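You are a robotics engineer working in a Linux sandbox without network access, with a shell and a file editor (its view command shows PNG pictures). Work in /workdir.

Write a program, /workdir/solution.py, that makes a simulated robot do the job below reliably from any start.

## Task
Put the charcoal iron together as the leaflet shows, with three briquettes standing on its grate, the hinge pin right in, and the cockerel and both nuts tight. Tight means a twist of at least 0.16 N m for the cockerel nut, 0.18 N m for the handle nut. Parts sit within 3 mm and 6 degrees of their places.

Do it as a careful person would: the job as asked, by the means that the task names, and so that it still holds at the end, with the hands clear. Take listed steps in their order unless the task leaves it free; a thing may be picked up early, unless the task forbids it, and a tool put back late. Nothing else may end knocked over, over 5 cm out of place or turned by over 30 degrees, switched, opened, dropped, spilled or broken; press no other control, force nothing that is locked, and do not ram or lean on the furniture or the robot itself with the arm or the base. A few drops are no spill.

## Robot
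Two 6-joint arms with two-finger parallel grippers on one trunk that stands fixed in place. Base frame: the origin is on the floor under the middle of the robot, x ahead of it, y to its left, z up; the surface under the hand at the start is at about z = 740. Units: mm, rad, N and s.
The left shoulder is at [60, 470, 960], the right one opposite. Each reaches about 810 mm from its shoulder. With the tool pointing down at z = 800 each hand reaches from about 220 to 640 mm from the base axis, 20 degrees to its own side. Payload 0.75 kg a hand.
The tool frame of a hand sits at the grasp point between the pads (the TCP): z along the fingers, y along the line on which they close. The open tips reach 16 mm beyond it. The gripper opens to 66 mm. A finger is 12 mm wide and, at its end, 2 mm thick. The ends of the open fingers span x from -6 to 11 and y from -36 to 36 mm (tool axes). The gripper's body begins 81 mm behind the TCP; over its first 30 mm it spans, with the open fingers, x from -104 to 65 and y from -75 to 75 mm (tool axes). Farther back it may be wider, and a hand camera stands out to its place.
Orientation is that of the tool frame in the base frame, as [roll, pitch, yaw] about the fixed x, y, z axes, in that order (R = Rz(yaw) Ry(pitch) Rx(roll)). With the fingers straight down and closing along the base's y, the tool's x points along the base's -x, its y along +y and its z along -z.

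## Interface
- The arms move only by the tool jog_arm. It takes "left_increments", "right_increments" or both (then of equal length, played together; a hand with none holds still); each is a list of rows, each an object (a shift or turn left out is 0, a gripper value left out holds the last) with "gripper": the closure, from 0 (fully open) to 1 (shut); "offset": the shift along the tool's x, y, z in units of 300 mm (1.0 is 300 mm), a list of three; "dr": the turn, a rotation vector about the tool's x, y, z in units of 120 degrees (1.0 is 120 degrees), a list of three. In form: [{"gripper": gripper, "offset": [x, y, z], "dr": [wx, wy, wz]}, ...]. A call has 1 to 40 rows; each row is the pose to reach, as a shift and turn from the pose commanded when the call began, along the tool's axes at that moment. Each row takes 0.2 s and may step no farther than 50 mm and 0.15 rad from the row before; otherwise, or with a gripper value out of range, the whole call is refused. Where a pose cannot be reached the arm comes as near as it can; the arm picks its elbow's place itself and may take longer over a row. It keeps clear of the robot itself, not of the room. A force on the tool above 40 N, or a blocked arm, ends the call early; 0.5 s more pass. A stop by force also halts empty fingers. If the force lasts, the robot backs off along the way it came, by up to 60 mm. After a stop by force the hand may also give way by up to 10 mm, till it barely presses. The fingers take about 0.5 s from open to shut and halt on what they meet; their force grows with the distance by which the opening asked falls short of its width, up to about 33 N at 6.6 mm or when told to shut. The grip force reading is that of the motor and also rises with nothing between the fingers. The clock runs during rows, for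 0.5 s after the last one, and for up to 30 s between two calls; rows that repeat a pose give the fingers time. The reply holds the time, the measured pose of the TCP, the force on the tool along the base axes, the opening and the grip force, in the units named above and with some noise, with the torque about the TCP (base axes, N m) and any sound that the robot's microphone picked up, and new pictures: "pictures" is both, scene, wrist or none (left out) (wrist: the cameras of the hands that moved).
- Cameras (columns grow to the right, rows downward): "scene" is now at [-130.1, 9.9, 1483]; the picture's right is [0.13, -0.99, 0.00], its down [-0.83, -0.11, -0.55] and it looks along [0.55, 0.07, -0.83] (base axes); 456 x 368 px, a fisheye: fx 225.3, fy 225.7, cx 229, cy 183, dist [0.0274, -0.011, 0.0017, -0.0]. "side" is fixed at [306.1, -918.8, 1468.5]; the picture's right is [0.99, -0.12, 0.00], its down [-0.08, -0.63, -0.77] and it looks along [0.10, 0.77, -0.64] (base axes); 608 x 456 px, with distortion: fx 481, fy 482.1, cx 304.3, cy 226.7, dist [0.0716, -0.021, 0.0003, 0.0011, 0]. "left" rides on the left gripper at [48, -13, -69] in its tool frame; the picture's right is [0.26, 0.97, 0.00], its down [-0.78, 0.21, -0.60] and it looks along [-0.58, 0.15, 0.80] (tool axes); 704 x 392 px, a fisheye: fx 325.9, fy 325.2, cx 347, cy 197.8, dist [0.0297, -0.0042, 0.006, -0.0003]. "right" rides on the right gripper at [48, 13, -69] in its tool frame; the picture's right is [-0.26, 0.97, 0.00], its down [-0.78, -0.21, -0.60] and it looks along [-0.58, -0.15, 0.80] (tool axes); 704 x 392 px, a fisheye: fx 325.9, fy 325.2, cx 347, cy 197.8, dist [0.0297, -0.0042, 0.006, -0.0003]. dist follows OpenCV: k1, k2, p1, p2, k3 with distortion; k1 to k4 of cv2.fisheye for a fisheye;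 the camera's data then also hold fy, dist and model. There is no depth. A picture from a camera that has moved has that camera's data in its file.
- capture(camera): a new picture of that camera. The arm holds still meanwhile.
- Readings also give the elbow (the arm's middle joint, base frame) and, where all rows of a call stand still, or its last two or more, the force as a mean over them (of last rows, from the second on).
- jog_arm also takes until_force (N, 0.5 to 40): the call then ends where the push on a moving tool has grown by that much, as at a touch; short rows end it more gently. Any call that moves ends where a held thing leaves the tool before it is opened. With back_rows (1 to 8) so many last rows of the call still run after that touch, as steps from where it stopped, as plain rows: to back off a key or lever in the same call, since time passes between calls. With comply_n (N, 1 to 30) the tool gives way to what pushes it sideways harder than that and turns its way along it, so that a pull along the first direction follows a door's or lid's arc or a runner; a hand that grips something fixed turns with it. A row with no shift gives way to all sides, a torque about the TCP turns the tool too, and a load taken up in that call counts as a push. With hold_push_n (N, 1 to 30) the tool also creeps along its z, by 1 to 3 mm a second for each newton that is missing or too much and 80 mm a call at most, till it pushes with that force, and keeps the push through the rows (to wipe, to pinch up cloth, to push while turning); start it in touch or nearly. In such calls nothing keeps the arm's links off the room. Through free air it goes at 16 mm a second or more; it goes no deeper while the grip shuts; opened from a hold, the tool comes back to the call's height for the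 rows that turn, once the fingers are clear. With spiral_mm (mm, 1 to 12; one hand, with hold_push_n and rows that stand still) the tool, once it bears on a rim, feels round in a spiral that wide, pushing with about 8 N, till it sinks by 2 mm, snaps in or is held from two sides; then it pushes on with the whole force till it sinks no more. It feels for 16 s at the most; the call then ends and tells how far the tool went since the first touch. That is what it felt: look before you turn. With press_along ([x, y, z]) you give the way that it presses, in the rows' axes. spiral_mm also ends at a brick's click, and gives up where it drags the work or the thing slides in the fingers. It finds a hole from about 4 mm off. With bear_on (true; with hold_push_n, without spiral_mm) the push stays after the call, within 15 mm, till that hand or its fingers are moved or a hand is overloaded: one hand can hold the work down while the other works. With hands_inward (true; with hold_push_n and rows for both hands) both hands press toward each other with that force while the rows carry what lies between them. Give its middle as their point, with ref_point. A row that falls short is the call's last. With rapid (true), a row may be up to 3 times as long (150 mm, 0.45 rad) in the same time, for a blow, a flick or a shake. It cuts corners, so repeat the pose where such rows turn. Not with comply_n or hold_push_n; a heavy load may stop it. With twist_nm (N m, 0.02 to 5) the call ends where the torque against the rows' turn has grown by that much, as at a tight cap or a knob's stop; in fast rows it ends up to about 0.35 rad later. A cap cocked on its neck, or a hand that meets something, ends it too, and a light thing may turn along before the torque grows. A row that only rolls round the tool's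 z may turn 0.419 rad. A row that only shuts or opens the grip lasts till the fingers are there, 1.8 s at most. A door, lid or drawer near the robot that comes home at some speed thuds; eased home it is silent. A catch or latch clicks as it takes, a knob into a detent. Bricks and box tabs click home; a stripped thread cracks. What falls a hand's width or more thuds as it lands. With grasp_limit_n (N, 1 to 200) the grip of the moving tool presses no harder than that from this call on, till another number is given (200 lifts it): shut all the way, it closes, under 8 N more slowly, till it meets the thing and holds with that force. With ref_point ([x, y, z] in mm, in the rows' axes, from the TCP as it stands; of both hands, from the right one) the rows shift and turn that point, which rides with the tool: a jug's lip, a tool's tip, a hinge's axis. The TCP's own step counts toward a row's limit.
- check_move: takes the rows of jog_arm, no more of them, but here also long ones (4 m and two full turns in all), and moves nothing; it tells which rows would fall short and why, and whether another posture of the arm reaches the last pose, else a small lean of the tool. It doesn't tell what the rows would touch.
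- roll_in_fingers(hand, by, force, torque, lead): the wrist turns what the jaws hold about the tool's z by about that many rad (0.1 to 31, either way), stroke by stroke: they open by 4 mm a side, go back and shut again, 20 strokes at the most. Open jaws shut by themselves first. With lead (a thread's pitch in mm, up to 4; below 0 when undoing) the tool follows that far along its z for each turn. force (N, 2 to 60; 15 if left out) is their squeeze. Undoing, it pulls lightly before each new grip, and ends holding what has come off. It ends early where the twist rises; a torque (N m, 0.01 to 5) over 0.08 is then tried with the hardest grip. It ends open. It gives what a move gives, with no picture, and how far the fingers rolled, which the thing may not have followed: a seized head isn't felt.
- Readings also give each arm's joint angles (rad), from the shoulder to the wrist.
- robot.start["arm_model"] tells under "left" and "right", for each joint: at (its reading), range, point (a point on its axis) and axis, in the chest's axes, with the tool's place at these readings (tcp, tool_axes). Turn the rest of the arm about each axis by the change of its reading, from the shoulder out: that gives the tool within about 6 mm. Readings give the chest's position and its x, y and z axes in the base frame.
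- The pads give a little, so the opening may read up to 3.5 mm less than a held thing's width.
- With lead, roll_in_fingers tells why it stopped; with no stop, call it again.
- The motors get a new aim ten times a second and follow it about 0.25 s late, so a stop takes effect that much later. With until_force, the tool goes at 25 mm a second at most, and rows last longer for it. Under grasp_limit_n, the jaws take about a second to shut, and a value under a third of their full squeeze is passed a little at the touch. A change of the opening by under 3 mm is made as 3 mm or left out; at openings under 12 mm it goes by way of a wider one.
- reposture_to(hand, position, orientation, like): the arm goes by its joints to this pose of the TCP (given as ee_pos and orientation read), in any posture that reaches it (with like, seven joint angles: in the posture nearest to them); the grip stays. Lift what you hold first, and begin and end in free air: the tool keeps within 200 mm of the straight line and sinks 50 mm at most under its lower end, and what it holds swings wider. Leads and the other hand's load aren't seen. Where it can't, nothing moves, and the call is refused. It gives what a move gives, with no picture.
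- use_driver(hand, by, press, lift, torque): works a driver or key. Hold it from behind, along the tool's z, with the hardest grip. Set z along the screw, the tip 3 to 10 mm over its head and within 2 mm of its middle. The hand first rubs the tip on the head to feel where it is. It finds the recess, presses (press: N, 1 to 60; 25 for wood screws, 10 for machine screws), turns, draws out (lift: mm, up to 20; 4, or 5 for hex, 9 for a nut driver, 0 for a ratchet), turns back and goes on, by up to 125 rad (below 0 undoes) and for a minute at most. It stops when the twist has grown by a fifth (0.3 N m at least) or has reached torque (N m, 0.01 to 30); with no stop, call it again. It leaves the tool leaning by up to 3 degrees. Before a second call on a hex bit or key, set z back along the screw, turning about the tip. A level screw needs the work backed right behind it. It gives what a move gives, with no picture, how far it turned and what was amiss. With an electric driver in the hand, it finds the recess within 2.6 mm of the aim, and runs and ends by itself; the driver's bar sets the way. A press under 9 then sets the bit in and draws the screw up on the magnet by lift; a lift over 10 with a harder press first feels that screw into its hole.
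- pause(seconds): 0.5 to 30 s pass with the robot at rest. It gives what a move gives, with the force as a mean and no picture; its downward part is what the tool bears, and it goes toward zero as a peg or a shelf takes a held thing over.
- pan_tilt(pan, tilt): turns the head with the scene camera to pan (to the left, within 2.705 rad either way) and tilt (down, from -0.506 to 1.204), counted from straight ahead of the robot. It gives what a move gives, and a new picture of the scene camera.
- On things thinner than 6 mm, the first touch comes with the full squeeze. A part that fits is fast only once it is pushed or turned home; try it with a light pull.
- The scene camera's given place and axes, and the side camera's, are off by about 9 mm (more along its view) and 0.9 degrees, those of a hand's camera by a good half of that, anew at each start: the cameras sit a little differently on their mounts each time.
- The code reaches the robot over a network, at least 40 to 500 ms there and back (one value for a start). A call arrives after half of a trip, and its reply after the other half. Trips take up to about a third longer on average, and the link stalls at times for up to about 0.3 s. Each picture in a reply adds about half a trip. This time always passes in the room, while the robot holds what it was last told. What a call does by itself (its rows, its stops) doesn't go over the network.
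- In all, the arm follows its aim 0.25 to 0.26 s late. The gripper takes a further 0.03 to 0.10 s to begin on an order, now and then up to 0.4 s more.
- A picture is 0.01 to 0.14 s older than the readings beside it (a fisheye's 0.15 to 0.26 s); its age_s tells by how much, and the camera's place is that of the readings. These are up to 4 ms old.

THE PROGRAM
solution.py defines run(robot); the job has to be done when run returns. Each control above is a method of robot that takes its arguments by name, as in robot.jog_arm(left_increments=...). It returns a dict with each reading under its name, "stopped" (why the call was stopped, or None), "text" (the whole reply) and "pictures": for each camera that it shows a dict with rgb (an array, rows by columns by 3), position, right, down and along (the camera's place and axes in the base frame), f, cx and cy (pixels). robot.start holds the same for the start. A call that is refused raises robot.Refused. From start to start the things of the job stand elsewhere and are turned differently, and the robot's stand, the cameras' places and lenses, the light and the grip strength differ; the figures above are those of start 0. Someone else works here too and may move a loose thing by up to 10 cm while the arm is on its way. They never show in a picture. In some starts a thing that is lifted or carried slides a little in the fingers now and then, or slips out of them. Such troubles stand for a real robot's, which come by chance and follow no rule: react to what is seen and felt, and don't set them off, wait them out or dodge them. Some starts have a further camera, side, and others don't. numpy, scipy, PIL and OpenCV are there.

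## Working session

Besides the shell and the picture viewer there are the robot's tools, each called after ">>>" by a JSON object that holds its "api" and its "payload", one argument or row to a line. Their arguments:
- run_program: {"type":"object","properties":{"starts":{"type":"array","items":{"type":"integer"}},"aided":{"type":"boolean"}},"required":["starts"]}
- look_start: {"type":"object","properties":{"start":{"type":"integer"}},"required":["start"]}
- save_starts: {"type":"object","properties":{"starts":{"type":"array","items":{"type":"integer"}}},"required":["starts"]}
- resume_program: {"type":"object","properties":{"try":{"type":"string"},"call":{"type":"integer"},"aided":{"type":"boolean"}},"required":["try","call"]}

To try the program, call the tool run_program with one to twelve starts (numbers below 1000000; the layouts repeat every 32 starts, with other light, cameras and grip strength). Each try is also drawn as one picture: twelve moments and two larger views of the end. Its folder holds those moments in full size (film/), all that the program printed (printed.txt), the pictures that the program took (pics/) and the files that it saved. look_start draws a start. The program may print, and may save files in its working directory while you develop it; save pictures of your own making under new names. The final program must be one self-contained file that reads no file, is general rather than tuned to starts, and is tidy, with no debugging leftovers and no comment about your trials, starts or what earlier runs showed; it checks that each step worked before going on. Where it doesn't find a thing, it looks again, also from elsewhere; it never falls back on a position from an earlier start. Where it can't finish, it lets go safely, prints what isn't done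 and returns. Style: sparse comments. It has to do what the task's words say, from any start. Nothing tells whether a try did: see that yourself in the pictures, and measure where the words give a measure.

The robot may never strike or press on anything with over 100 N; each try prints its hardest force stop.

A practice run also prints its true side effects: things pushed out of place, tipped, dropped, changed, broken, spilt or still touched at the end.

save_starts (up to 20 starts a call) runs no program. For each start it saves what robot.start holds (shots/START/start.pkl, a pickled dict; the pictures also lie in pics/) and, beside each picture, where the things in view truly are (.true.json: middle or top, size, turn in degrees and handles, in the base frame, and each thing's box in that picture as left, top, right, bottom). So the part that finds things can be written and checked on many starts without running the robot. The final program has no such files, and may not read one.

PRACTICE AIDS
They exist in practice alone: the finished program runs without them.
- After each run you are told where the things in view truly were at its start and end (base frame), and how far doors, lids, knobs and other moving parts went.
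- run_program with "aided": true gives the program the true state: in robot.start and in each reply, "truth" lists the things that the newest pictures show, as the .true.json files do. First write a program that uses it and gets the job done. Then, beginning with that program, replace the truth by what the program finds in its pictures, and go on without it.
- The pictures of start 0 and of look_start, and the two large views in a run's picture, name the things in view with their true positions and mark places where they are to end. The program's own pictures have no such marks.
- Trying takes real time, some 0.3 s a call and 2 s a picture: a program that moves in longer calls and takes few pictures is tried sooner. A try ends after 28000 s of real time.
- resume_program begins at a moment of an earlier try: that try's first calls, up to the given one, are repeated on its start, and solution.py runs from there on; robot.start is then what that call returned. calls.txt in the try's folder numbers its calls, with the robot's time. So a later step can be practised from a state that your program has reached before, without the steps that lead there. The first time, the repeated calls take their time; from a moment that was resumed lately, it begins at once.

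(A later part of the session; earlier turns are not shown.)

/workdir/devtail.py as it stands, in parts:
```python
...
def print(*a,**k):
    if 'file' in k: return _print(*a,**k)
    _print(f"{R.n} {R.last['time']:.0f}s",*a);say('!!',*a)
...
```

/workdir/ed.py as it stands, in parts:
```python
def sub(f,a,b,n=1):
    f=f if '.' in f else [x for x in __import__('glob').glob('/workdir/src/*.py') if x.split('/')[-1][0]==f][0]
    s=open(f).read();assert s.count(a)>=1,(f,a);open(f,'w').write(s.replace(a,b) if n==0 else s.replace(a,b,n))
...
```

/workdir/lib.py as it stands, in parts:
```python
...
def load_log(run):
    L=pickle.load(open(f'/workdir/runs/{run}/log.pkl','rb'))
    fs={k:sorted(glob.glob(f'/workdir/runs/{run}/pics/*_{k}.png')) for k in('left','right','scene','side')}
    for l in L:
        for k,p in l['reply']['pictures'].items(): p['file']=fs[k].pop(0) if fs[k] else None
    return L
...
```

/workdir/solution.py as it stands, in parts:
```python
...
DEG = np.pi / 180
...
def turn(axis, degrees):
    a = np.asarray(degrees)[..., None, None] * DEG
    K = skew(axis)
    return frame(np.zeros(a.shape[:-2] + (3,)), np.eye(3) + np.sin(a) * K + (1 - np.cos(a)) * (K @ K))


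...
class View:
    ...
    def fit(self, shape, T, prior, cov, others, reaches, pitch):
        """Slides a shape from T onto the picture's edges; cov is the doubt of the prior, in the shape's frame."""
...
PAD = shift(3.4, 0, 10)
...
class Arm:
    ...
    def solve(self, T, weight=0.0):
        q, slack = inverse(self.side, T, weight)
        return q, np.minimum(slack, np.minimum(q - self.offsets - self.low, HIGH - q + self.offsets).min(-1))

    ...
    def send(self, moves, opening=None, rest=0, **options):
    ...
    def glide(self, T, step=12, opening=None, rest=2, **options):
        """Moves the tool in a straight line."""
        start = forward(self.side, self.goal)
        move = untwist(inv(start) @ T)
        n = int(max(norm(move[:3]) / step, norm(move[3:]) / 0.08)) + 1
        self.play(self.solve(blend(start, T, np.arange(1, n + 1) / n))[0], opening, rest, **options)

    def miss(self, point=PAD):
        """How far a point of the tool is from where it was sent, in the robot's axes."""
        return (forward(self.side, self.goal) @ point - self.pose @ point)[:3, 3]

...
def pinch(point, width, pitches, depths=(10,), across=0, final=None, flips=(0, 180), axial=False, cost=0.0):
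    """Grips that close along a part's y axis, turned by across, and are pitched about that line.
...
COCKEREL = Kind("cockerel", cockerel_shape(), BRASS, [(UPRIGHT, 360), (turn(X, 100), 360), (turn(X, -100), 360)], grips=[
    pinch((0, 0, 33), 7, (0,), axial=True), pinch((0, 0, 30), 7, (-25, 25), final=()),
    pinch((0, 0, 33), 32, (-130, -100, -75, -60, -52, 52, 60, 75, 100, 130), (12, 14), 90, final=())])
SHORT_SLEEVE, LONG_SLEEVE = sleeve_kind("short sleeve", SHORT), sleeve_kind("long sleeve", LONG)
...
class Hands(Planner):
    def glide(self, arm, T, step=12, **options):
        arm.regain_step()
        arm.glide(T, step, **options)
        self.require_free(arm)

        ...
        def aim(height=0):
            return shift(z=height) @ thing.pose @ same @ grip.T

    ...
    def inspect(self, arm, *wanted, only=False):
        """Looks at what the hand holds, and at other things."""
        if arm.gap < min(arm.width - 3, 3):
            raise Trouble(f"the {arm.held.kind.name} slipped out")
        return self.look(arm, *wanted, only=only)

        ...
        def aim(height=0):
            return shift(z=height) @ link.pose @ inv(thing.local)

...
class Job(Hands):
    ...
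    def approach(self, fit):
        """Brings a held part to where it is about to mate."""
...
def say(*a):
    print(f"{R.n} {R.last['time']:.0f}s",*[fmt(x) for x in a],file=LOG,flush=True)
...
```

```bash
cd /workdir; cat src/f_world.py; cat devtail.py; cat ed.py mk.sh
```

```text
# What is known of the things on the table

CELL = 3.0
GRID = np.stack(np.meshgrid(np.arange(201, 840, CELL), np.arange(-780, 780, CELL), TABLE), -1)[:, :, 0]


def cell_of(P):
    return (P[..., :2] - GRID[0, 0, :2]) / CELL


class Kind:
    """A sort of part: how it looks, how it can lie, which turns leave it the same, and how it can be held."""

    def __init__(self, name, shape, tone, rests, count=1, same=(), grips=(), squeeze=40, weight=0.0):
        self.name, self.shape, self.tone, self.count = name, shape, tone, count
        self.squeeze, self.weight = squeeze, weight
        self.middle = frame(shape.centre)
        self.same = np.array([self.middle @ S @ inv(self.middle) for S in same] or [np.eye(4)])
        self.grips = [g for group in grips for g in group]
        self.rests = []
        coloured = shape.edges[shape.tone == tone, :2].reshape(-1, 3)
        for R, period in rests:
            T = frame(R=R[:3, :3]) @ frame(-(coloured.min(0) + coloured.max(0)) / 2)
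            self.rests.append((shift(z=R[2, 3] - carry(T, shape.corners)[:, 2].min()) @ T, period))


class Thing:
    """A part at a pose in the frame of its parent, which is an arm, another thing or, as None, the robot."""

    def __init__(self, kind, local, slot):
        self.kind, self.shape, self.local, self.slot = kind, kind.shape, local, slot
        self.parent, self.grip, self.misses = None, None, 0

    @property
    def pose(self):
        return self.local if self.parent is None else self.parent.pose @ self.local

    @property
    def centre(self):
        return carry(self.pose, self.shape.centre)

    @property
    def root(self):
        return self.parent.root if isinstance(self.parent, Thing) else self

    def doubt(self, mm, degrees):
        """A covariance in the thing's frame, given about its centre in the robot's axes or, if held, about the pads."""
        A = adjoint(inv(self.local) @ PAD if isinstance(self.parent, Arm) else inv(self.pose) @ frame(self.centre))
        return A @ spread(mm, degrees) @ A.T


class World:
    def __init__(self, robot):
        self.arms = Arm(robot, "left", 0), Arm(robot, "right", 12)
        self.things, self.tints = [], {}
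        self.inland = np.full(GRID.shape[:2], 255, np.uint8)
        self.bounds = np.array([(0, -570, TABLE + 150), (690, 570, 2000)])
        self.P = np.zeros((24 + 6 * 24,) * 2)
        for arm in self.arms:
            self.P[arm.slot, arm.slot] = np.diag((np.array([1, 1, 1, 3, 3, 3]) * DEG) ** 2)
            self.P[arm.mount_slot, arm.mount_slot] = spread((3, 3, 5.5), 0.3)

    def all(self, kind):
        return [t for t in self.things if t.kind is kind]

    def add(self, kind, pose, mm, degrees):
        taken = {t.slot.start for t in self.things}
        first = next(i for i in range(24, len(self.P), 6) if i not in taken)
        thing = Thing(kind, pose, slice(first, first + 6))
        self.things.append(thing)
        self.put(thing, None, pose, mm, degrees)
        return thing

    def put(self, thing, parent, local, mm, degrees):
        thing.parent, thing.local = parent, local
        self.P[thing.slot] = self.P[:, thing.slot] = 0
        self.loosen(thing, mm, degrees)

    def loosen(self, thing, mm, degrees):
        self.P[thing.slot, thing.slot] += thing.doubt(mm, degrees)

    def hand_over(self, thing, parent):
        """Ties a thing to another parent where it is."""
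        J, local = self.jacobian(thing), thing.pose
        if parent is not None:
            local = inv(parent.pose) @ local
            J = J - adjoint(inv(local)) @ self.jacobian(parent)
        A = np.eye(len(self.P))
        A[thing.slot] = J
        self.P = A @ self.P @ A.T
        thing.parent, thing.local = parent, local

    def jacobian(self, item, read=None):
        J = np.zeros((6, len(self.P)))
        if isinstance(item, Arm):
            J[:, item.slot] = item.jacobian((item.read if read is None else read) + item.offsets)
        elif item is not None:
            J = adjoint(inv(item.local)) @ self.jacobian(item.parent)
            J[:, item.slot] += np.eye(6)
        return J

    def correct(self, J, error, noise):
        gain = np.linalg.solve(J @ self.P @ J.T + noise, J @ self.P).T
        x = gain @ error
        self.P = self.P - gain @ (J @ self.P)
        self.P = (self.P + self.P.T) / 2
        for arm in self.arms:
            arm.offsets, arm.mount = arm.offsets + x[arm.slot], arm.mount @ twist(x[arm.mount_slot])
        for thing in self.things:
            thing.local = thing.local @ twist(x[thing.slot])

    def remember(self):
        return self.P.copy(), [(a, a.offsets, a.mount) for a in self.arms], [(t, t.local) for t in self.things]

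    def restore(self, memory):
        self.P, self.things = memory[0].copy(), [t for t, _ in memory[2]]
        for arm, offsets, mount in memory[1]:
            arm.offsets, arm.mount = offsets, mount
        for thing, local in memory[2]:
            thing.local = local

    # Seeing

    def camera(self, view):
        return forward(view.arm.side, view.read + view.arm.offsets) @ view.arm.mount

    def open_view(self, arm):
        """Prepares the newest picture of a hand, in which its own fingers tell where the camera sits."""
        view = View(arm.reply["pictures"][arm.name], self.tints.get(arm.name))
        self.tints[arm.name] = view.tint
        view.arm, view.read, view.seen = arm, arm.read, {}
        view.fingers = finger_shape(round(max(arm.gap, 0), 1))
        if arm.held is None and arm.gap > 60:
            J = np.zeros((6, len(self.P)))
            J[:, arm.mount_slot] = -adjoint(arm.mount)
            fit = view.seek(view.fingers, inv(arm.mount), J @ self.P @ J.T + spread(0.3, 0.05), pitch=8)
            if fit.score > 0.4 and fit.doubt < 25:
                self.correct(J, fit.error, fit.noise + spread(0.2, 0.3))
        view.whole = copy.copy(view)
        view.free = view.free * ~view.covered([(view.fingers, inv(arm.mount))], 0.9)
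        return view

    def match(self, view, thing, mm=0.8, degrees=0.8, use=True):
        """Fits a thing in a picture, and learns from the fit if it is a good one."""
        back = inv(self.camera(view))
        T = back @ thing.pose
        others = [(t.shape, back @ t.pose) for t in self.things if t is not thing]
        others = [(s, U) for s, U in others if overlap(s, U, thing.shape, T)]
        lens = view
        if thing.parent is view.arm:
            lens, others = view.whole, others + [(view.fingers, inv(view.arm.mount))]
        J = adjoint(inv(view.arm.mount)) @ self.jacobian(view.arm, view.read)
        J[:, view.arm.mount_slot] += np.eye(6)
        J = self.jacobian(thing) - adjoint(inv(T)) @ J
        S = J @ self.P @ J.T
        fit = lens.seek(thing.shape, T, S + thing.doubt(mm, degrees), others)
        loose = np.sqrt(np.trace(S[:3, :3])) > 12
        fit.good = fit.score > 0.33 + 0.1 * loose and fit.share > 0.15 + 0.3 * loose and fit.count > 25 and fit.doubt < 20
        if fit.good and use:
            sight = thing.shape.centre - inv(T)[:3, 3]
            noise = fit.noise + thing.doubt(0.15 + 0.0005 * norm(sight), 0.1 + 6 / thing.shape.radius)
            noise[:3, :3] += np.outer(sight, sight) * (0.001 + 0.14 / thing.shape.radius) ** 2
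            if fit.error @ np.linalg.solve(S + noise, fit.error) > 25:
                self.loosen(thing, 2 * mm, 2 * degrees)
            self.correct(J, fit.error, noise)
            view.seen[thing] = fit
        return fit

    def ground(self, kind, xy):
        """The height of what a thing at xy lies on, and whether it surely lies flat there."""
        for board in self.all(BOARD) if kind.shape.radius < 80 else ():
            beyond = (abs(carry(inv(board.pose), np.r_[xy, TABLE])[:2]) - [80, 125]).max()
            if beyond < kind.shape.radius:
                return TABLE + 8 * (beyond < 0), False
        return TABLE, kind not in (PIN, SHIELD, COCKEREL)

    def mask_known(self, views):
        for view in views:
            back = inv(self.camera(view))
            known = [(t.shape, back @ t.pose) for t in self.things if t.kind is not BOARD]
            view.unexplained = view.free * ~view.covered(known + [(PLATFORM, back)], 3)

    def plan_of(self, views, tone, height):
        """A map of the table: how well the pictures agree on a colour that no known thing explains."""
        like, weight = np.zeros(GRID.shape[:2]), np.full(GRID.shape[:2], 0.02)
        for view in views:
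            Q = carry(inv(self.camera(view)), GRID + height * Z)
            uv = view.project(Q)
            w = view.shows(uv) * pick(view.unexplained, uv) * (300 / norm(Q, axis=2)) ** 3
            like += w * pick(view.like[tone], uv)
            weight += w
        return np.uint8(255 * like / weight)

    def map_room(self, views):
        """Finds the table's top and the leaflet that stands on it."""
        self.mask_known(views)
        bare, middle, options = self.plan_of(views, BARE, 0), shift(450), []
        for yaw in np.arange(-8, 8.1, 0.5):
            T = middle @ turn(Z, yaw) @ inv(middle)
            turned = np.pad(pick(bare, cell_of(carry(T, GRID))), ((1, 1), (0, 0)))
            along, across = np.gradient(turned[130:390, :60].mean(0)), np.gradient(turned[:, 40:170].mean(1))[1:-1]
            edges = GRID[0, along.argmax(), 0], GRID[across.argmax(), 0, 1], GRID[across.argmin(), 0, 1]
            options.append((2 * along.max() + np.ptp(across), edges, T))
        _, (front, right, left), T = max(options, key=lambda option: option[0])
        x, y, _ = carry(inv(T), GRID).transpose(2, 0, 1)
        self.inland = np.uint8(np.clip(np.min([x - front, y - right, left - y], 0), 0, 255))
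        self.bounds = np.array([(0, right - 20, TABLE), (900, left + 20, 2000)])
        if left > shoulder(-1)[1] + 160:
            self.arms[0].low = LOW
        paper = self.plan_of(views, STEEL, 2)
        x, y, yaw = mesh(np.arange(500, 820, 5), np.arange(-350, 351, 10), np.arange(-40, 41, 2))
        feet = shift(x, y, TABLE) @ turn(Z, yaw)
        along = np.outer(np.linspace(-195, 195, 14), Y)
        ends = np.outer([-222, 222] * 2, Y) + np.outer([10, 10, 25, 25], X)
        front, behind, beside = (pick(paper, cell_of(carry(feet, P))).mean(1) for P in (along - 6 * X, along + 6 * X, ends))
        score = behind - front - 0.2 * beside
        if score.max() > 0.25:
            self.add(LEAFLET, feet[score.argmax()], 0, 0)

    def clues(self, views, tone, size):
        """Places on the table, likeliest first, where something of this colour is not yet accounted for."""
        height = 25 if tone == IRON else 13
        like = np.float32(self.plan_of(views, tone, height)) / 255
        like = np.where(self.inland > 9, like, cv2.blur(like * (self.inland > 9), (5, 5)))
        like = cv2.GaussianBlur(like, (0, 0), size / 4 / CELL) - cv2.GaussianBlur(like, (0, 0), size / CELL)
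        if tone == STEEL:
            like += np.max([self.plan_of(views, BORE, z + board) for z in (SHORT, LONG) for board in (0, 8)], 0) / 255 \
                * (self.inland > 3)
        peaks = np.argwhere((like >= cv2.dilate(like, np.ones((int(size / CELL) | 1,) * 2))) & (like > 0.12))
        return [GRID[i] + height * Z for i in sorted(map(tuple, peaks), key=lambda i: -like[i])]

    def guesses(self, kinds, point, views):
        """Poses of these kinds near a point that suit the picture with the best look at it, best first."""
        def clearness(view):
            Q = carry(inv(self.camera(view)), point + np.c_[circle(0.7 * size, 12), np.zeros(12)])
            return view.shows(view.project(Q)).mean() ** 2 / norm(Q[0]) ** 2

        size = max(kind.shape.radius for kind in kinds)
        found = []
        for view in sorted(views, key=clearness, reverse=True)[:2]:
            camera = self.camera(view)
            back = inv(camera)
            unsure = np.sqrt(np.trace(self.P[view.arm.slot, view.arm.slot]))
            for kind in kinds:
                radius = kind.shape.radius
                reach = view.f[0] * ((0.5 * radius + 6) / norm(point - camera[:3, 3]) + min(unsure, 0.06))
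                best = []
                for rest, period in kind.rests:
                    for yaw in np.arange(0, period, 10 if radius > 50 else 15):
                        T = shift(*point[:2], self.ground(kind, point[:2])[0]) @ turn(Z, yaw) @ rest
                        best += [(*hit, T) for hit in view.scan(kind.shape, back @ T, reach, keep=1)]
                for score, U, T in sorted(best, key=lambda b: -b[0])[:3]:
                    centre = carry(T, kind.shape.centre)
                    ray = camera[:3, :3] @ carry(U, kind.shape.centre)
                    moved = camera[:3, 3] + ray * (centre[2] - camera[2, 3]) / ray[2] - centre
                    found.append((score, kind, frame(moved) @ T, view))
        return sorted([f for f in found if f[0] > 0.3], key=lambda f: -f[0])

    def try_guess(self, kind, pose, first, views):
        """Adds a thing on trial and rates how well all the pictures bear it out."""
        flat = self.ground(kind, carry(pose, kind.shape.centre)[:2])[1]
        thing = self.add(kind, pose, (1, 1, 0.3 if flat else 3), (0.2, 0.2, 7) if flat else (4, 4, 8))
        camera = self.jacobian(first.arm, first.read)
        self.loosen(thing, (4 + np.sqrt(np.trace((camera @ self.P @ camera.T)[:3, :3]))) * np.array([1, 1, 0]), 0)
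        fits = [self.match(first, thing)]
        thing.rating = 0.0
        if fits[0].good:
            rest = sorted(views, key=lambda v: (v.arm is not first.arm, norm(self.camera(v)[:3, 3] - thing.centre)))
            fits += [self.match(v, thing) for v in rest if v is not first]
            weights = np.array([f.count * f.share for f in fits])
            thing.rating = weights @ [f.score for f in fits] / (weights.sum() + 0.35 * kind.shape.radius)
        return thing

    def discover(self, kinds, views, patience=1):
        """Looks in the pictures for those of these kinds that are still missing."""
        def missing():
            return [kind for kind in kinds if len(self.all(kind)) < kind.count]

        def taken(point):
            return any(t.shape.depth(carry(inv(t.pose), [point - 12 * Z]))[0] < 6 for t in self.things if t.kind.tone == tone)

        if not missing():
            return
        self.mask_known(views)
        tone, size = kinds[0].tone, min(np.ptp(kind.shape.corners, axis=0)[:2].min() for kind in missing())
        likely = []
        for point in self.clues(views, tone, size)[:patience * (4 + 3 * len(kinds))]:
            if not missing() or taken(point):
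                continue
            before, trials = self.remember(), []
            for _, kind, pose, view in self.guesses(missing(), point, views)[:6]:
                trials.append((self.try_guess(kind, pose, view, views).rating, kind, pose, view, point))
                self.restore(before)
            best = max(trials, key=lambda trial: trial[0], default=[0])
            if DEBUG and trials: print('   ', point, best[1].name, round(best[0], 2))
            if best[0] > 0.6:
                self.try_guess(*best[1:4], views)
            elif best[0] > 0.42:
                likely.append(best)
        for _, kind, pose, view, point in sorted(likely, key=lambda trial: -trial[0]):
            before = self.remember()
            if kind in missing() and not taken(point) and self.try_guess(kind, pose, view, views).rating < 0.4:
                self.restore(before)


def overlap(a, A, b, B):
    """Whether shape a at A can hide some of shape b at B from the origin."""
    p, q = carry(A, a.centre), carry(B, b.centre)
    wide = np.arcsin(min(a.radius / norm(p), 1)) + np.arcsin(min(b.radius / norm(q), 1))
    return norm(p) - a.radius < norm(q) + b.radius and (angle(p, q) * DEG < wide or norm(p) < a.radius)


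# ---- dev only
import pickle,os,time,glob,json,traceback
cv2.setNumThreads(1)
np.set_printoptions(linewidth=200,suppress=True,precision=1)
class Recorder:
    def __init__(s,robot,n=0):
        s.robot=robot;s.start=robot.start;s.Refused=robot.Refused;s.n=n;s.log=[];s.keep('start',{},robot.start)
    def keep(s,name,kw,r):
        s.last=r;r=dict(r);r['pictures']={k:{a:b for a,b in p.items() if a!='rgb'} for k,p in r.get('pictures',{}).items()}
        s.log.append(dict(n=s.n,name=name,kw=kw,reply=r))
    def __getattr__(s,name):
        def f(**kw):
            s.n+=1;r=getattr(s.robot,name)(**kw);s.keep(name,kw,r);return r
        return f
    def save(s): pickle.dump(s.log,open('log.pkl','wb'))
KINDS=[k for f in FAMILIES for k in f]+[STAND,LEAFLET]
GRIPID={id(g):(k.name,i) for k in KINDS for i,g in enumerate(k.grips)}
class Pk(pickle.Pickler):
    def persistent_id(s,o):
        if isinstance(o,Kind): return 'K',o.name
        if isinstance(o,Shape): return next(('S',k.name) for k in KINDS if k.shape is o)
        if isinstance(o,(View,Recorder)): return 'N',''
        if isinstance(o,Grip) and id(o) in GRIPID: return 'G',GRIPID[id(o)]
        if isinstance(o,type) and o.__name__ in('Job','Arm','Thing','Grip'): return 'C',o.__name__
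class Unpk(pickle.Unpickler):
    def persistent_load(s,p):
        K={k.name:k for k in KINDS}
        return K[p[1]] if p[0]=='K' else K[p[1]].shape if p[0]=='S' else K[p[1][0]].grips[min(p[1][1],len(K[p[1][0]].grips)-1)] if p[0]=='G' else globals()[p[1]] if p[0]=='C' else None
def draw(w,v,z=1.,g=.7):
    im=cv2.resize((255*(v.rgb/255.)**g).astype(np.uint8)[...,::-1],None,fx=z,fy=z,interpolation=cv2.INTER_CUBIC);b=inv(w.camera(v))
    for t in w.things:
        if t.kind in FIXED or norm(carry(b,t.centre))>330: continue
        T=b@t.pose;e=(v.whole if t.parent is v.arm else v).edges_of(t.shape,T,[(o.shape,b@o.pose) for o in w.things if o is not t],pitch=5);uv=v.project(carry(T,e.P))
        for (x,y),r in zip((uv+.5)*z-.5,e.rim): cv2.circle(im,(int(x*16),int(y*16)),10,((0,0,255) if r else (0,255,0)) if t in v.seen else (255,0,0),-1,16,4)
    return im[::-1,::-1].copy()
def fmt(a):
    if isinstance(a,Arm): return f"{a.name[0]} gap{a.gap:.1f} F{a.force.round()}"
    if isinstance(a,Thing): return a.kind.name+str(a.centre.round())
    if isinstance(a,Grip): return f"w{a.width}"
    if isinstance(a,(float,np.floating)): return f"{a:.1f}"
    return str(a)
def say(*a):
    print(f"{R.n} {R.last['time']:.0f}s",*[fmt(x) for x in a],file=LOG,flush=True)
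def ckname(r): return f"{r['time']:.0f}_{r['left_ee_pos'][0]:.0f}_{r['right_ee_pos'][0]:.0f}"
class Stop(Exception): pass
def TRACE(w,what,*a):
    if what=='step':
        for arm in w.arms: arm.reply=dict(arm.reply,pictures={})
        w.call=R.n;w.sig=np.r_[R.last['time'],R.last['left_ee_pos'],R.last['right_ee_pos']]
        os.makedirs('ck',exist_ok=True);Pk(open(f'ck/{R.n}.pkl','wb')).dump(w);np.save(f'ck/{R.n}.npy',w.sig)
        say('== CK',len(w.fitted),f'cpu{time.process_time():.0f}')
        if len(w.fitted)>=STOP_AT: raise Stop
        if STOP_HELD and len(w.fitted)>=STOP_AT-1 and any(a.held and a.held.grip.final for a in w.arms): raise Stop
    elif what=='look':
        v,wanted,seen=a;os.makedirs('dbg',exist_ok=True)
        cv2.imwrite(f'dbg/{R.n:04d}.jpg',draw(w,v,1.5),[cv2.IMWRITE_JPEG_QUALITY,88])
        ts=list(wanted)+[t for t in [v.arm.held] if t and t not in wanted]
        say('look',v.arm.name[0],*[f"{t.kind.name}:{v.seen[t].score:.2f}{v.seen[t].error[:3]}{v.seen[t].error[3:]/DEG}" if t in v.seen else t.kind.name+':-' for t in ts])
    elif what=='identify': say('identify missing',[k.name for k in w.missing()])
    elif what=='plan': say('plan',a[0],' '.join(f"{l.arm.name[0]}{angle((l.pose@l.grip.T)[:3,2],-Z):.0f}@{carry(l.pose,a[0].shape.centre)[:2].round()}" for l in a[1]) if a[1] else 'NONE')
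    elif what=='drags':
        at=lambda T:f"{carry(T,FOOTING)[:2].round()}{heading(T[:,0]):.0f}"
        say('drags',at(a[0].pose),*[f"{d.arm.name[0]}{d.grip.T[:2,3].round()}n{len(d.path)}->{at(d.path[-1])}c{int(d.crowd).bit_count()}" for d in a[1]])
    elif what=='dragged':
        at=lambda T:f"{carry(T,FOOTING)[:2].round()}{heading(T[:,0]):.0f}"
        say('dragged',at(a[0].pose),'hand',at(a[2]),'plan',at(a[1].path[-1]))
    elif what=='drag': say(what,a[0],a[0].miss(),untwist(inv(forward(a[0].side,a[0].goal))@a[0].pose)[3:]/DEG,a[0].reply['stopped'])
    elif what=='seated': say(what,a[0],a[1][:3],a[1][3:]/DEG,f'score{a[2].score:.2f} n{a[2].count:.0f} share{a[2].share:.2f}')
    else: say(what,*a)
_print=print
def print(*a,**k):
    if 'file' in k: return _print(*a,**k)
    _print(f"{R.n} {R.last['time']:.0f}s",*a);say('!!',*a)
def run(robot):
    global R,LOG
    LOG=open('trace.txt','w');R=Recorder(robot);job=None
    if robot.start['time']>5:
        r=robot.start;sig=np.r_[r['time'],r['left_ee_pos'],r['right_ee_pos']]
        fs=sorted(glob.glob('/workdir/runs/*/ck/*.npy'),key=os.path.getmtime)[::-1]
        f=min(fs,key=lambda f:norm((np.load(f)-sig)*([.02]+[1]*6)).round(1));_print('resume',f[14:],norm(np.load(f)-sig).round(1))
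        job=Unpk(open(f[:-3]+'pkl','rb')).load();R.n=job.call
        for a in job.arms: a.robot=R;a.take(dict(r,pictures={}));a.drag=DRAG.copy() if '016_' in f else a.drag;a.sag=a.sag*('016_' not in f)
    try:
        job=job or Job(R);job.work()
    except Stop: pass
    except Exception: say(traceback.format_exc());_print(traceback.format_exc()[-400:])
    finally: R.save();_print('fitted',len(job.fitted),'calls',R.n,'t',R.last['time'],'cpu',round(time.process_time()))
def sub(f,a,b,n=1):
    f=f if '.' in f else [x for x in __import__('glob').glob('/workdir/src/*.py') if x.split('/')[-1][0]==f][0]
    s=open(f).read();assert s.count(a)>=1,(f,a);open(f,'w').write(s.replace(a,b) if n==0 else s.replace(a,b,n))
def cut(f,a,b,new):
    f=f if '.' in f else [x for x in __import__('glob').glob('/workdir/src/*.py') if x.split('/')[-1][0]==f][0]
    s=open(f).read();i=s.index(a);j=s.index(b,i+1) if b else len(s);open(f,'w').write(s[:i]+new+s[j:])
#!/bin/bash
cd /workdir; cat src/*.py devtail.py > solution.py; echo "STOP_AT,STOP_HELD=${1:-99},${2:-0}" >> solution.py; python3 -c "
exec(open('solution.py').read())" && echo built
```

```bash
cd /workdir; export OMP_NUM_THREADS=1; cat sheet.py; ls runs/023_start18/dbg | tr '\n' ' '; python3 sheet.py 023_start18 503,507,516,521,529,546 200,100,856,588 0.75
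```

```text
import sys,cv2,numpy as np,glob
# sheet.py run n1,n2,.. [crop x0,y0,x1,y1 of 1056x588] [scale]
run=glob.glob(f'/workdir/runs/{sys.argv[1]}*')[0] if '_' not in sys.argv[1] else f'/workdir/runs/{sys.argv[1]}'
c=list(map(int,sys.argv[3].split(','))) if len(sys.argv)>3 else [230,60,830,520];z=float(sys.argv[4]) if len(sys.argv)>4 else 1
ims=[]
for n in sys.argv[2].split(','):
    im=cv2.imread(f'{run}/dbg/{int(n):04d}.jpg')[c[1]:c[3],c[0]:c[2]];im=cv2.resize(im,None,fx=z,fy=z,interpolation=cv2.INTER_AREA if z<1 else cv2.INTER_CUBIC).copy()
    cv2.putText(im,n,(5,20),0,.7,(255,255,255),2);ims.append(im)
k=max(1,1850//ims[0].shape[1]);k=min(k,len(ims));ims+=[ims[0]*0]*(-len(ims)%k)
cv2.imwrite('/workdir/v/a.png',np.vstack([np.hstack(ims[i:i+k]) for i in range(0,len(ims),k)]))
0358.jpg 0359.jpg 0360.jpg 0369.jpg 0370.jpg 0372.jpg 0373.jpg 0374.jpg 0378.jpg 0379.jpg 0386.jpg 0388.jpg 0389.jpg 0390.jpg 0397.jpg 0398.jpg 0401.jpg 0402.jpg 0403.jpg 0411.jpg 0413.jpg 0417.jpg 0418.jpg 0419.jpg 0423.jpg 0424.jpg 0425.jpg 0426.jpg 0428.jpg 0429.jpg 0435.jpg 0436.jpg 0437.jpg 0439.jpg 0440.jpg 0448.jpg 0452.jpg 0453.jpg 0454.jpg 0463.jpg 0464.jpg 0466.jpg 0467.jpg 0468.jpg 0472.jpg 0475.jpg 0476.jpg 0477.jpg 0479.jpg 0480.jpg 0498.jpg 0501.jpg 0502.jpg 0503.jpg 0507.jpg 0509.jpg 0516.jpg 0519.jpg 0520.jpg 0521.jpg 0529.jpg 0530.jpg 0531.jpg 0537.jpg 0540.jpg 0541.jpg 0542.jpg 0546.jpg 0547.jpg 0554.jpg 0555.jpg 0556.jpg 0557.jpg 0563.jpg 
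```

View /workdir/v/a.png

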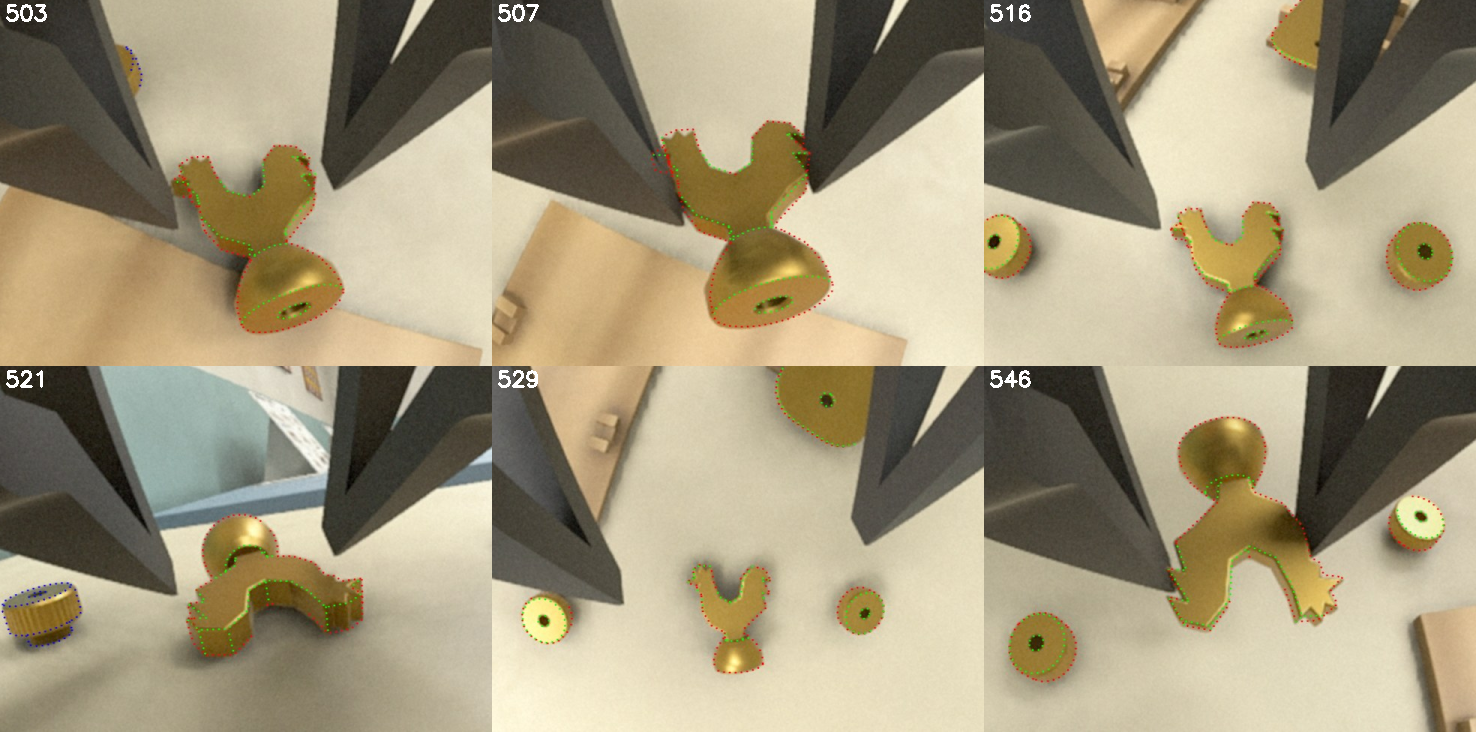

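```bash
cd /workdir; export OMP_NUM_THREADS=1; cp -r src src_v3; python3 - <<'E'
from ed import *
sub('g',"pinch((0, 0, 33), 32, (-130,","pinch((1.3, 0, 33), 35.5, (-130,")
sub('g',"pinch((0, 0, 33), 7, (0,), axial=True)","pinch((0, 0, 33), 7, (0,), (12,), axial=True)")
sub('e',"    def miss(self, point=PAD):",'''    def roll(self, degrees, pace=23, **options):
        """Turns the last joint alone, by so many degrees a row."""
        n = int(abs(degrees) / pace) + 1
        change = self.side * degrees * DEG * np.eye(6)[5]
        self.aim, self.target = self.aim + change, self.target + change
        self.send(turn(Z, degrees * np.arange(1, n + 1) / n), rest=2, **options)

    def miss(self, point=PAD):''')
E
./mk.sh 8 0; cat >> solution.py <<'E'
def rep(w,fit,tag):
    a=fit.arm;r=a.reply
    say(tag,a,f"out{fit.out:.2f}",a.miss(fit.tip),f"q6 {a.side*a.read[5]/DEG:.1f} lag{a.side*(a.aim[5]-a.read[5])/DEG:.2f} T{r[a.name+'_ft_torque']}",r['stopped'],[l for l in r['text'].split('\n') if 'sound' in l or 'heard' in l])
def insert(self,fit):
    arm,step=fit.arm,fit.step
    q=arm.solve(fit.aim(0))[0]
    fit.same=turn(Z,arm.side*q[5]/DEG+160)@fit.same
    self.approach(fit);rep(self,fit,'hover')
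    for o in (1,3,5):
        self.glide(arm,fit.aim(step.entry-o),3);rep(self,fit,f'down{o}')
    for i in range(4):
        arm.roll(80,10,twist_nm=0.25,pictures='wrist');rep(self,fit,'roll')
        if arm.halted: break
    fit.same=turn(Z,-320)@fit.same
    o=fit.out
    for d in (0,2,4,6,2,-1):
        self.glide(arm,fit.aim(o+d),3);rep(self,fit,f'pull{d}')
    self.inspect(arm,fit.base)
    raise Stop
Job.insert=insert
E
```

```text
built
```

>>> {"api": "resume_program", "payload": {
  "try": "023_start18",
  "call": 143
}}

```text
start 18: the program ran to its end; ended at 451 s after 19 calls; force stops 0; side effects: none; picture: runs/024_start18/film.png
truly, at the start (base frame, mm): charcoal iron body middle [465.0, -89.0, 787.0], turned 143.0 degrees; air shutter middle [395.0, -275.0, 754.0], turned -74.0 degrees; fire grate middle [471.0, 208.0, 768.0], turned -90.0 degrees; charcoal briquette middle [590.0, 337.0, 762.0], turned 25.0 degrees; charcoal briquette middle [672.0, 141.0, 762.0], turned -62.0 degrees; charcoal briquette middle [623.0, 72.0, 762.0], turned 22.0 degrees; iron lid middle [342.0, 212.0, 792.0], turned -88.0 degrees; hinge pin middle [431.0, -470.0, 756.0], turned -90.0 degrees; heat shield middle [569.0, -364.0, 759.0], turned -102.0 degrees; wooden handle middle [292.0, -53.0, 752.0], turned 98.0 degrees; short sleeve middle [536.0, -240.0, 750.0], turned 153.0 degrees; long sleeve middle [266.0, -248.0, 759.0], turned -112.0 degrees; short sleeve middle [609.0, -250.0, 750.0], turned -23.0 degrees; long sleeve middle [281.0, -367.0, 759.0], turned -60.0 degrees; cockerel nut middle [389.0, -539.0, 753.0], turned 39.0 degrees; handle nut middle [459.0, -568.0, 747.0], turned 115.0 degrees
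truly, at the end (base frame, mm): charcoal iron body middle [334.0, -19.0, 787.0], turned 86.0 degrees; air shutter middle [327.0, -125.0, 779.0], turned 86.0 degrees; fire grate middle [332.0, -33.0, 780.0], turned 86.0 degrees; charcoal briquette middle [590.0, 337.0, 762.0], turned 25.0 degrees; charcoal briquette middle [672.0, 141.0, 762.0], turned -62.0 degrees; charcoal briquette middle [488.0, 180.0, 762.0], turned -60.0 degrees; iron lid middle [337.0, 269.0, 792.0], turned 90.0 degrees; hinge pin middle [431.0, -470.0, 756.0], turned -90.0 degrees; heat shield middle [569.0, -364.0, 759.0], turned -102.0 degrees; wooden handle middle [427.0, 421.0, 752.0], turned -30.0 degrees; short sleeve middle [536.0, -240.0, 750.0], turned 153.0 degrees; long sleeve middle [266.0, -248.0, 759.0], turned -112.0 degrees; short sleeve middle [609.0, -250.0, 750.0], turned -23.0 degrees; long sleeve middle [281.0, -367.0, 759.0], turned -60.0 degrees; cockerel nut middle [389.0, -539.0, 753.0], turned 39.0 degrees; handle nut middle [459.0, -568.0, 747.0], turned 115.0 degrees
resume 016_start18/ck/149.npy 59.9
fitted 2 calls 168 t 451.1 cpu 2
```

```bash
cd /workdir; grep -n -E '^ *(49[6-9]|500)\b' runs/023_start18/calls.txt | cut -c1-150; rm -rf runs/024_start18/ck
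```

```text
496:496 1201.8 s jog_arm
497:497 1202.8 s jog_arm
498:498 1204.7 s jog_arm
499:499 1211.3 s jog_arm
500:500 1216.5 s jog_arm
```

>>> {"api": "resume_program", "payload": {
  "try": "023_start18",
  "call": 498
}}

```text
start 18: the program ran to its end; ended at 1381 s after 68 calls; force stops 0; side effects: ci cockerel is still touched; picture: runs/025_start18/film.png
truly, at the start (base frame, mm): charcoal iron body middle [465.0, -89.0, 787.0], turned 143.0 degrees; air shutter middle [395.0, -275.0, 754.0], turned -74.0 degrees; fire grate middle [471.0, 208.0, 768.0], turned -90.0 degrees; charcoal briquette middle [590.0, 337.0, 762.0], turned 25.0 degrees; charcoal briquette middle [672.0, 141.0, 762.0], turned -62.0 degrees; charcoal briquette middle [623.0, 72.0, 762.0], turned 22.0 degrees; iron lid middle [342.0, 212.0, 792.0], turned -88.0 degrees; hinge pin middle [431.0, -470.0, 756.0], turned -90.0 degrees; heat shield middle [569.0, -364.0, 759.0], turned -102.0 degrees; wooden handle middle [292.0, -53.0, 752.0], turned 98.0 degrees; short sleeve middle [536.0, -240.0, 750.0], turned 153.0 degrees; long sleeve middle [266.0, -248.0, 759.0], turned -112.0 degrees; short sleeve middle [609.0, -250.0, 750.0], turned -23.0 degrees; long sleeve middle [281.0, -367.0, 759.0], turned -60.0 degrees; cockerel nut middle [389.0, -539.0, 753.0], turned 39.0 degrees; handle nut middle [459.0, -568.0, 747.0], turned 115.0 degrees
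truly, at the end (base frame, mm): charcoal iron body middle [324.0, -86.0, 787.0], turned 102.0 degrees; air shutter middle [346.0, -190.0, 779.0], turned 102.0 degrees; fire grate middle [326.0, -100.0, 780.0], turned 102.0 degrees; charcoal briquette middle [337.0, -148.0, 783.0], turned 102.0 degrees; charcoal briquette middle [328.0, -101.0, 783.0], turned -78.0 degrees; charcoal briquette middle [319.0, -56.0, 783.0], turned 42.0 degrees; iron lid middle [325.0, -85.0, 870.0], turned 102.0 degrees; hinge pin middle [353.0, -194.0, 825.0], turned 102.0 degrees; heat shield middle [569.0, -364.0, 759.0], turned -102.0 degrees; wooden handle middle [427.0, 421.0, 752.0], turned -30.0 degrees; short sleeve middle [536.0, -240.0, 750.0], turned 153.0 degrees; long sleeve middle [266.0, -248.0, 759.0], turned -112.0 degrees; short sleeve middle [609.0, -250.0, 750.0], turned -23.0 degrees; long sleeve middle [281.0, -367.0, 759.0], turned -60.0 degrees; cockerel nut middle [306.0, 3.0, 854.0], turned 80.0 degrees; handle nut middle [459.0, -568.0, 747.0], turned 115.0 degrees
resume 023_start18/ck/498.npy 0.3
fitted 7 calls 566 t 1380.7 cpu 9
```

```bash
cd /workdir; export OMP_NUM_THREADS=1; cat runs/025_start18/trace.txt | cut -c1-200; python3 -c "
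from lib import *
L=load_log('025_start18');print(L[-12]['reply']['text'])"; python3 sheet.py 025_start18 $(ls runs/025_start18/dbg | tail -9 | sed 's/.jpg//' | tr '\n' ',' | sed 's/,$//') 200,60,856,588 0.75
```

```text
498 1205s == CK 7 cpu1
498 1205s plan cockerel[ 389. -540.  752.] r9@[ 389. -540.] r0@[ 550. -540.] r48@[ 550. -540.] r52@[ 520. -540.] r0@[ 520. -540.] r0@[308.   3.]
501 1220s look r cockerel:0.63[-0.2 -1.  -0.3][-0.2  0.4 -0.2]
502 1223s look r cockerel:0.56[-0.1 -0.8 -0.7][-0.1  0.1  0.4]
503 1225s look r cockerel:0.51[-0.2 -0.6  0. ][-0.  -0.   0.2]
505 1228s reached r gap45.5 F[-4.  2.  3.] [ 2.  -1.1 -0.7]
506 1229s close r gap34.0 F[-3.  1.  3.] w35.5
507 1231s look r cockerel:0.54[-0.7 -0.7 -0.6][ 1.   1.6 -0.7]
507 1231s == CK 7 cpu2
507 1231s plan cockerel[ 387. -540.  806.] r10@[ 387. -540.] r2@[ 550. -540.] r48@[ 550. -540.] r52@[ 520. -540.] r0@[ 520. -540.] r0@[308.   3.]
509 1242s look r cockerel:0.52[-0.2 -0.4 -0.4][0.5 0.3 0.7]
513 1249s bear r gap34.0 F[-8.  0.  8.] 1.0 [-1.3  0.5 -4.5]
516 1253s look r cockerel:0.56[ 0.7 -0.6 -0.2][ 0.3 -0.1  0.8]
516 1253s == CK 7 cpu3
516 1253s plan cockerel[ 552. -540.  748.] r48@[ 552. -540.] r52@[ 550. -540.] r0@[ 550. -540.] r0@[309.   2.]
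519 1266s look r cockerel:0.74[-0.3 -0.6  1. ][0.1 0.2 0.1]
520 1268s look r cockerel:0.57[-0.1 -0.7  0.3][-0.2  0.3  0.3]
521 1270s look r cockerel:0.54[-0.1 -0.6  0.3][-0.3  0.1  0.4]
523 1273s reached r gap45.9 F[-6.  0.  4.] [ 0.2 -0.7 -0.2]
524 1274s close r gap35.3 F[-8. -2.  4.] w35.5
525 1277s look r cockerel:0.43[-5.   0.5  1.8][0.8 9.1 0.5]
525 1277s == CK 7 cpu4
525 1277s plan cockerel[ 551. -538.  801.] r48@[ 551. -538.] r52@[ 550. -540.] r0@[ 550. -540.] r0@[309.   2.]
527 1288s look r cockerel:0.57[-0.8 -0.6  0.2][-0.6  1.1  0.7]
531 1294s bear r gap35.3 F[-6.  2.  9.] 1.0 [-2.  -0.5 -4.5]
534 1298s look r cockerel:0.52[-1.4 -0.7 -0.4][-0.   2.1 -0.2]
534 1298s == CK 7 cpu5
534 1298s plan cockerel[ 552. -540.  767.] r0@[ 552. -540.] r0@[308.   2.]
536 1306s look r cockerel:0.54[-0.6 -0.3  1.6][0.2 1.1 0.5]
537 1309s look r cockerel:0.41[ 0.4 -0.  -0.2][ 0.4  0.9 -0.2]
538 1310s look r cockerel:0.55[-2.4 -0.3  0.7][-0.4  2.3 -0.3]
540 1314s reached r gap16.8 F[-7.  0.  1.] [-1.1 -0.2 -0.2]
541 1315s close r gap7.6 F[-7.  1.  3.] w7
542 1317s look r cockerel:0.50[-0.5  0.   0.5][0.1 1.4 0.3]
542 1317s == CK 7 cpu6
542 1317s plan cockerel[ 550. -539.  819.] r2@[ 550. -539.] r1@[308.   2.]
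546 1337s look r body:- cockerel:0.46[ 0.1 -0.1  0.2][-0.2 -0.  -0.1]
547 1339s look r body:- cockerel:0.45[-0.3 -0.1  0.1][-0.1  0.4 -0.3]
548 1344s look r body:0.50[-0.5  1.7 -0.4][ 0.1 -0.3 -0.3] cockerel:0.51[-0.4  0.1  0.4][-0.   0.2  0.1]
550 1352s look r body:0.40[-0.5 -0.4  1.8][-0.4  0.2  0. ] cockerel:0.48[-0.1  0.2  0.2][ 0.3 -0.  -0.2]
551 1354s look r body:0.38[ 0.1 -0.3  1. ][-0.3  0.2  0. ] cockerel:0.48[ 0.1  0.2 -0.5][ 0.4  0.  -0.1]
552 1356s approach r gap7.6 F[0. 2. 2.] [-0.5 -0.5 -1.4]
552 1356s hover r gap7.6 F[0. 2. 2.] out14.81 [-0.5 -0.5 -1.4] q6 -159.1 lag-0.43 T[-0.11, 0.13, -0.02] None []
553 1357s down1 r gap7.6 F[-1.  1.  1.] out11.41 [-0.2  0.3 -1. ] q6 -159.1 lag-0.41 T[-0.11, 0.05, -0.02] None []
554 1358s down3 r gap7.6 F[0. 2. 2.] out9.72 [-0.5 -0.3 -1.3] q6 -159.1 lag-0.38 T[-0.17, 0.07, -0.02] None []
555 1359s down5 r gap7.6 F[1. 2. 2.] out8.02 [-0.3  0.  -1.6] q6 -159.1 lag-0.39 T[-0.12, 0.06, -0.01] None []
556 1362s roll r gap7.6 F[-2. -1. -1.] out6.16 [ 0.3 -0.6  0.3] q6 -79.8 lag0.25 T[0.17, -0.12, -0.04] None []
557 1365s roll r gap7.6 F[-1. -1. -1.] out6.19 [-0.1 -0.9  0.3] q6 0.2 lag0.26 T[0.16, -0.17, 0.0] None []
558 1368s roll r gap7.6 F[-3. -3. -2.] out5.18 [-0.8  0.4  1.3] q6 79.9 lag0.54 T[0.25, -0.25, 0.05] None []
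559 1371s roll r gap7.6 F[-3. -4.  3.] out5.25 [0.7 1.  1.2] q6 160.1 lag0.41 T[0.33, -0.1, 0.03] None []
560 1373s pull0 r gap7.6 F[ -7. -15.   1.] out5.34 [ 0.7  0.8 -0.1] q6 161.2 lag0.23 T[0.29, 0.01, 0.03] None []
561 1374s pull2 r gap7.6 F[ -4.  -6. -12.] out5.34 [0.8 0.9 1.9] q6 161.2 lag0.22 T[0.24, 0.01, 0.01] None []
562 1375s pull4 r gap7.6 F[ -3.  -5. -17.] out5.43 [1.9 1.7 3.8] q6 161.3 lag0.11 T[0.23, -0.07, 0.0] None []
563 1376s pull6 r gap7.6 F[  0.   1. -16.] out5.34 [2.  1.7 5.9] q6 161.2 lag0.17 T[-0.06, -0.19, 0.06] None []
564 1378s pull2 r gap7.6 F[-1.  1.  4.] out5.24 [2.1 1.7 2. ] q6 161.2 lag0.16 T[-0.3, 0.05, 0.01] None []
565 1379s pull-1 r gap7.6 F[-0.  1.  9.] out5.24 [ 1.9  1.4 -1. ] q6 161.2 lag0.18 T[-0.31, 0.09, 0.04] None []
566 1381s look r body:0.46[-0.2 -0.6  0.7][-0.5  0.  -0.1] cockerel:0.45[-2.1  0.5 -0.8][ 0.8  3.8 -0.6]
time: 1359.3
left_ee_pos: [394.0, 436.2, 1087.4]
left_orientation: [-3.117, -0.314, 3.053]
left_wrist_force: [-0.7, -0.2, -0.4]
left_mean force: [-0.1, 0.14, 0.37]
left_ft_torque: [-0.01, 0.0, -0.02]
left_finger_gap: 22.8
left_gripper_force: 0.1
left_joint angles: [0.087, 0.133, 0.0, 1.344, 0.026, 1.979, 0.009]
left_elbow: [158.8, 460.9, 1249.0]
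right_ee_pos: [308.5, 2.4, 877.3]
right_orientation: [3.123, 0.021, 0.728]
right_wrist_force: [1.0, 2.0, 1.5]
right_mean force: [1.21, 2.23, 1.97]
right_ft_torque: [-0.12, 0.06, -0.01]
right_finger_gap: 7.6
right_gripper_force: 32.9
right_joint angles: [1.091, 0.74, 0.0, 1.049, -0.012, 1.381, -2.779]
right_elbow: [174.0, -252.0, 1142.0]
right joints allow a turn about the tool's z of: [5.76, -0.175]
chest position: [0.0, 0.0, 960.0]
chest axes: [[1.0, 0.0, 0.0], [0.0, 1.0, 0.0], [0.0, 0.0, 1.0]]
head pan, tilt: [-0.398, 1.155]
```

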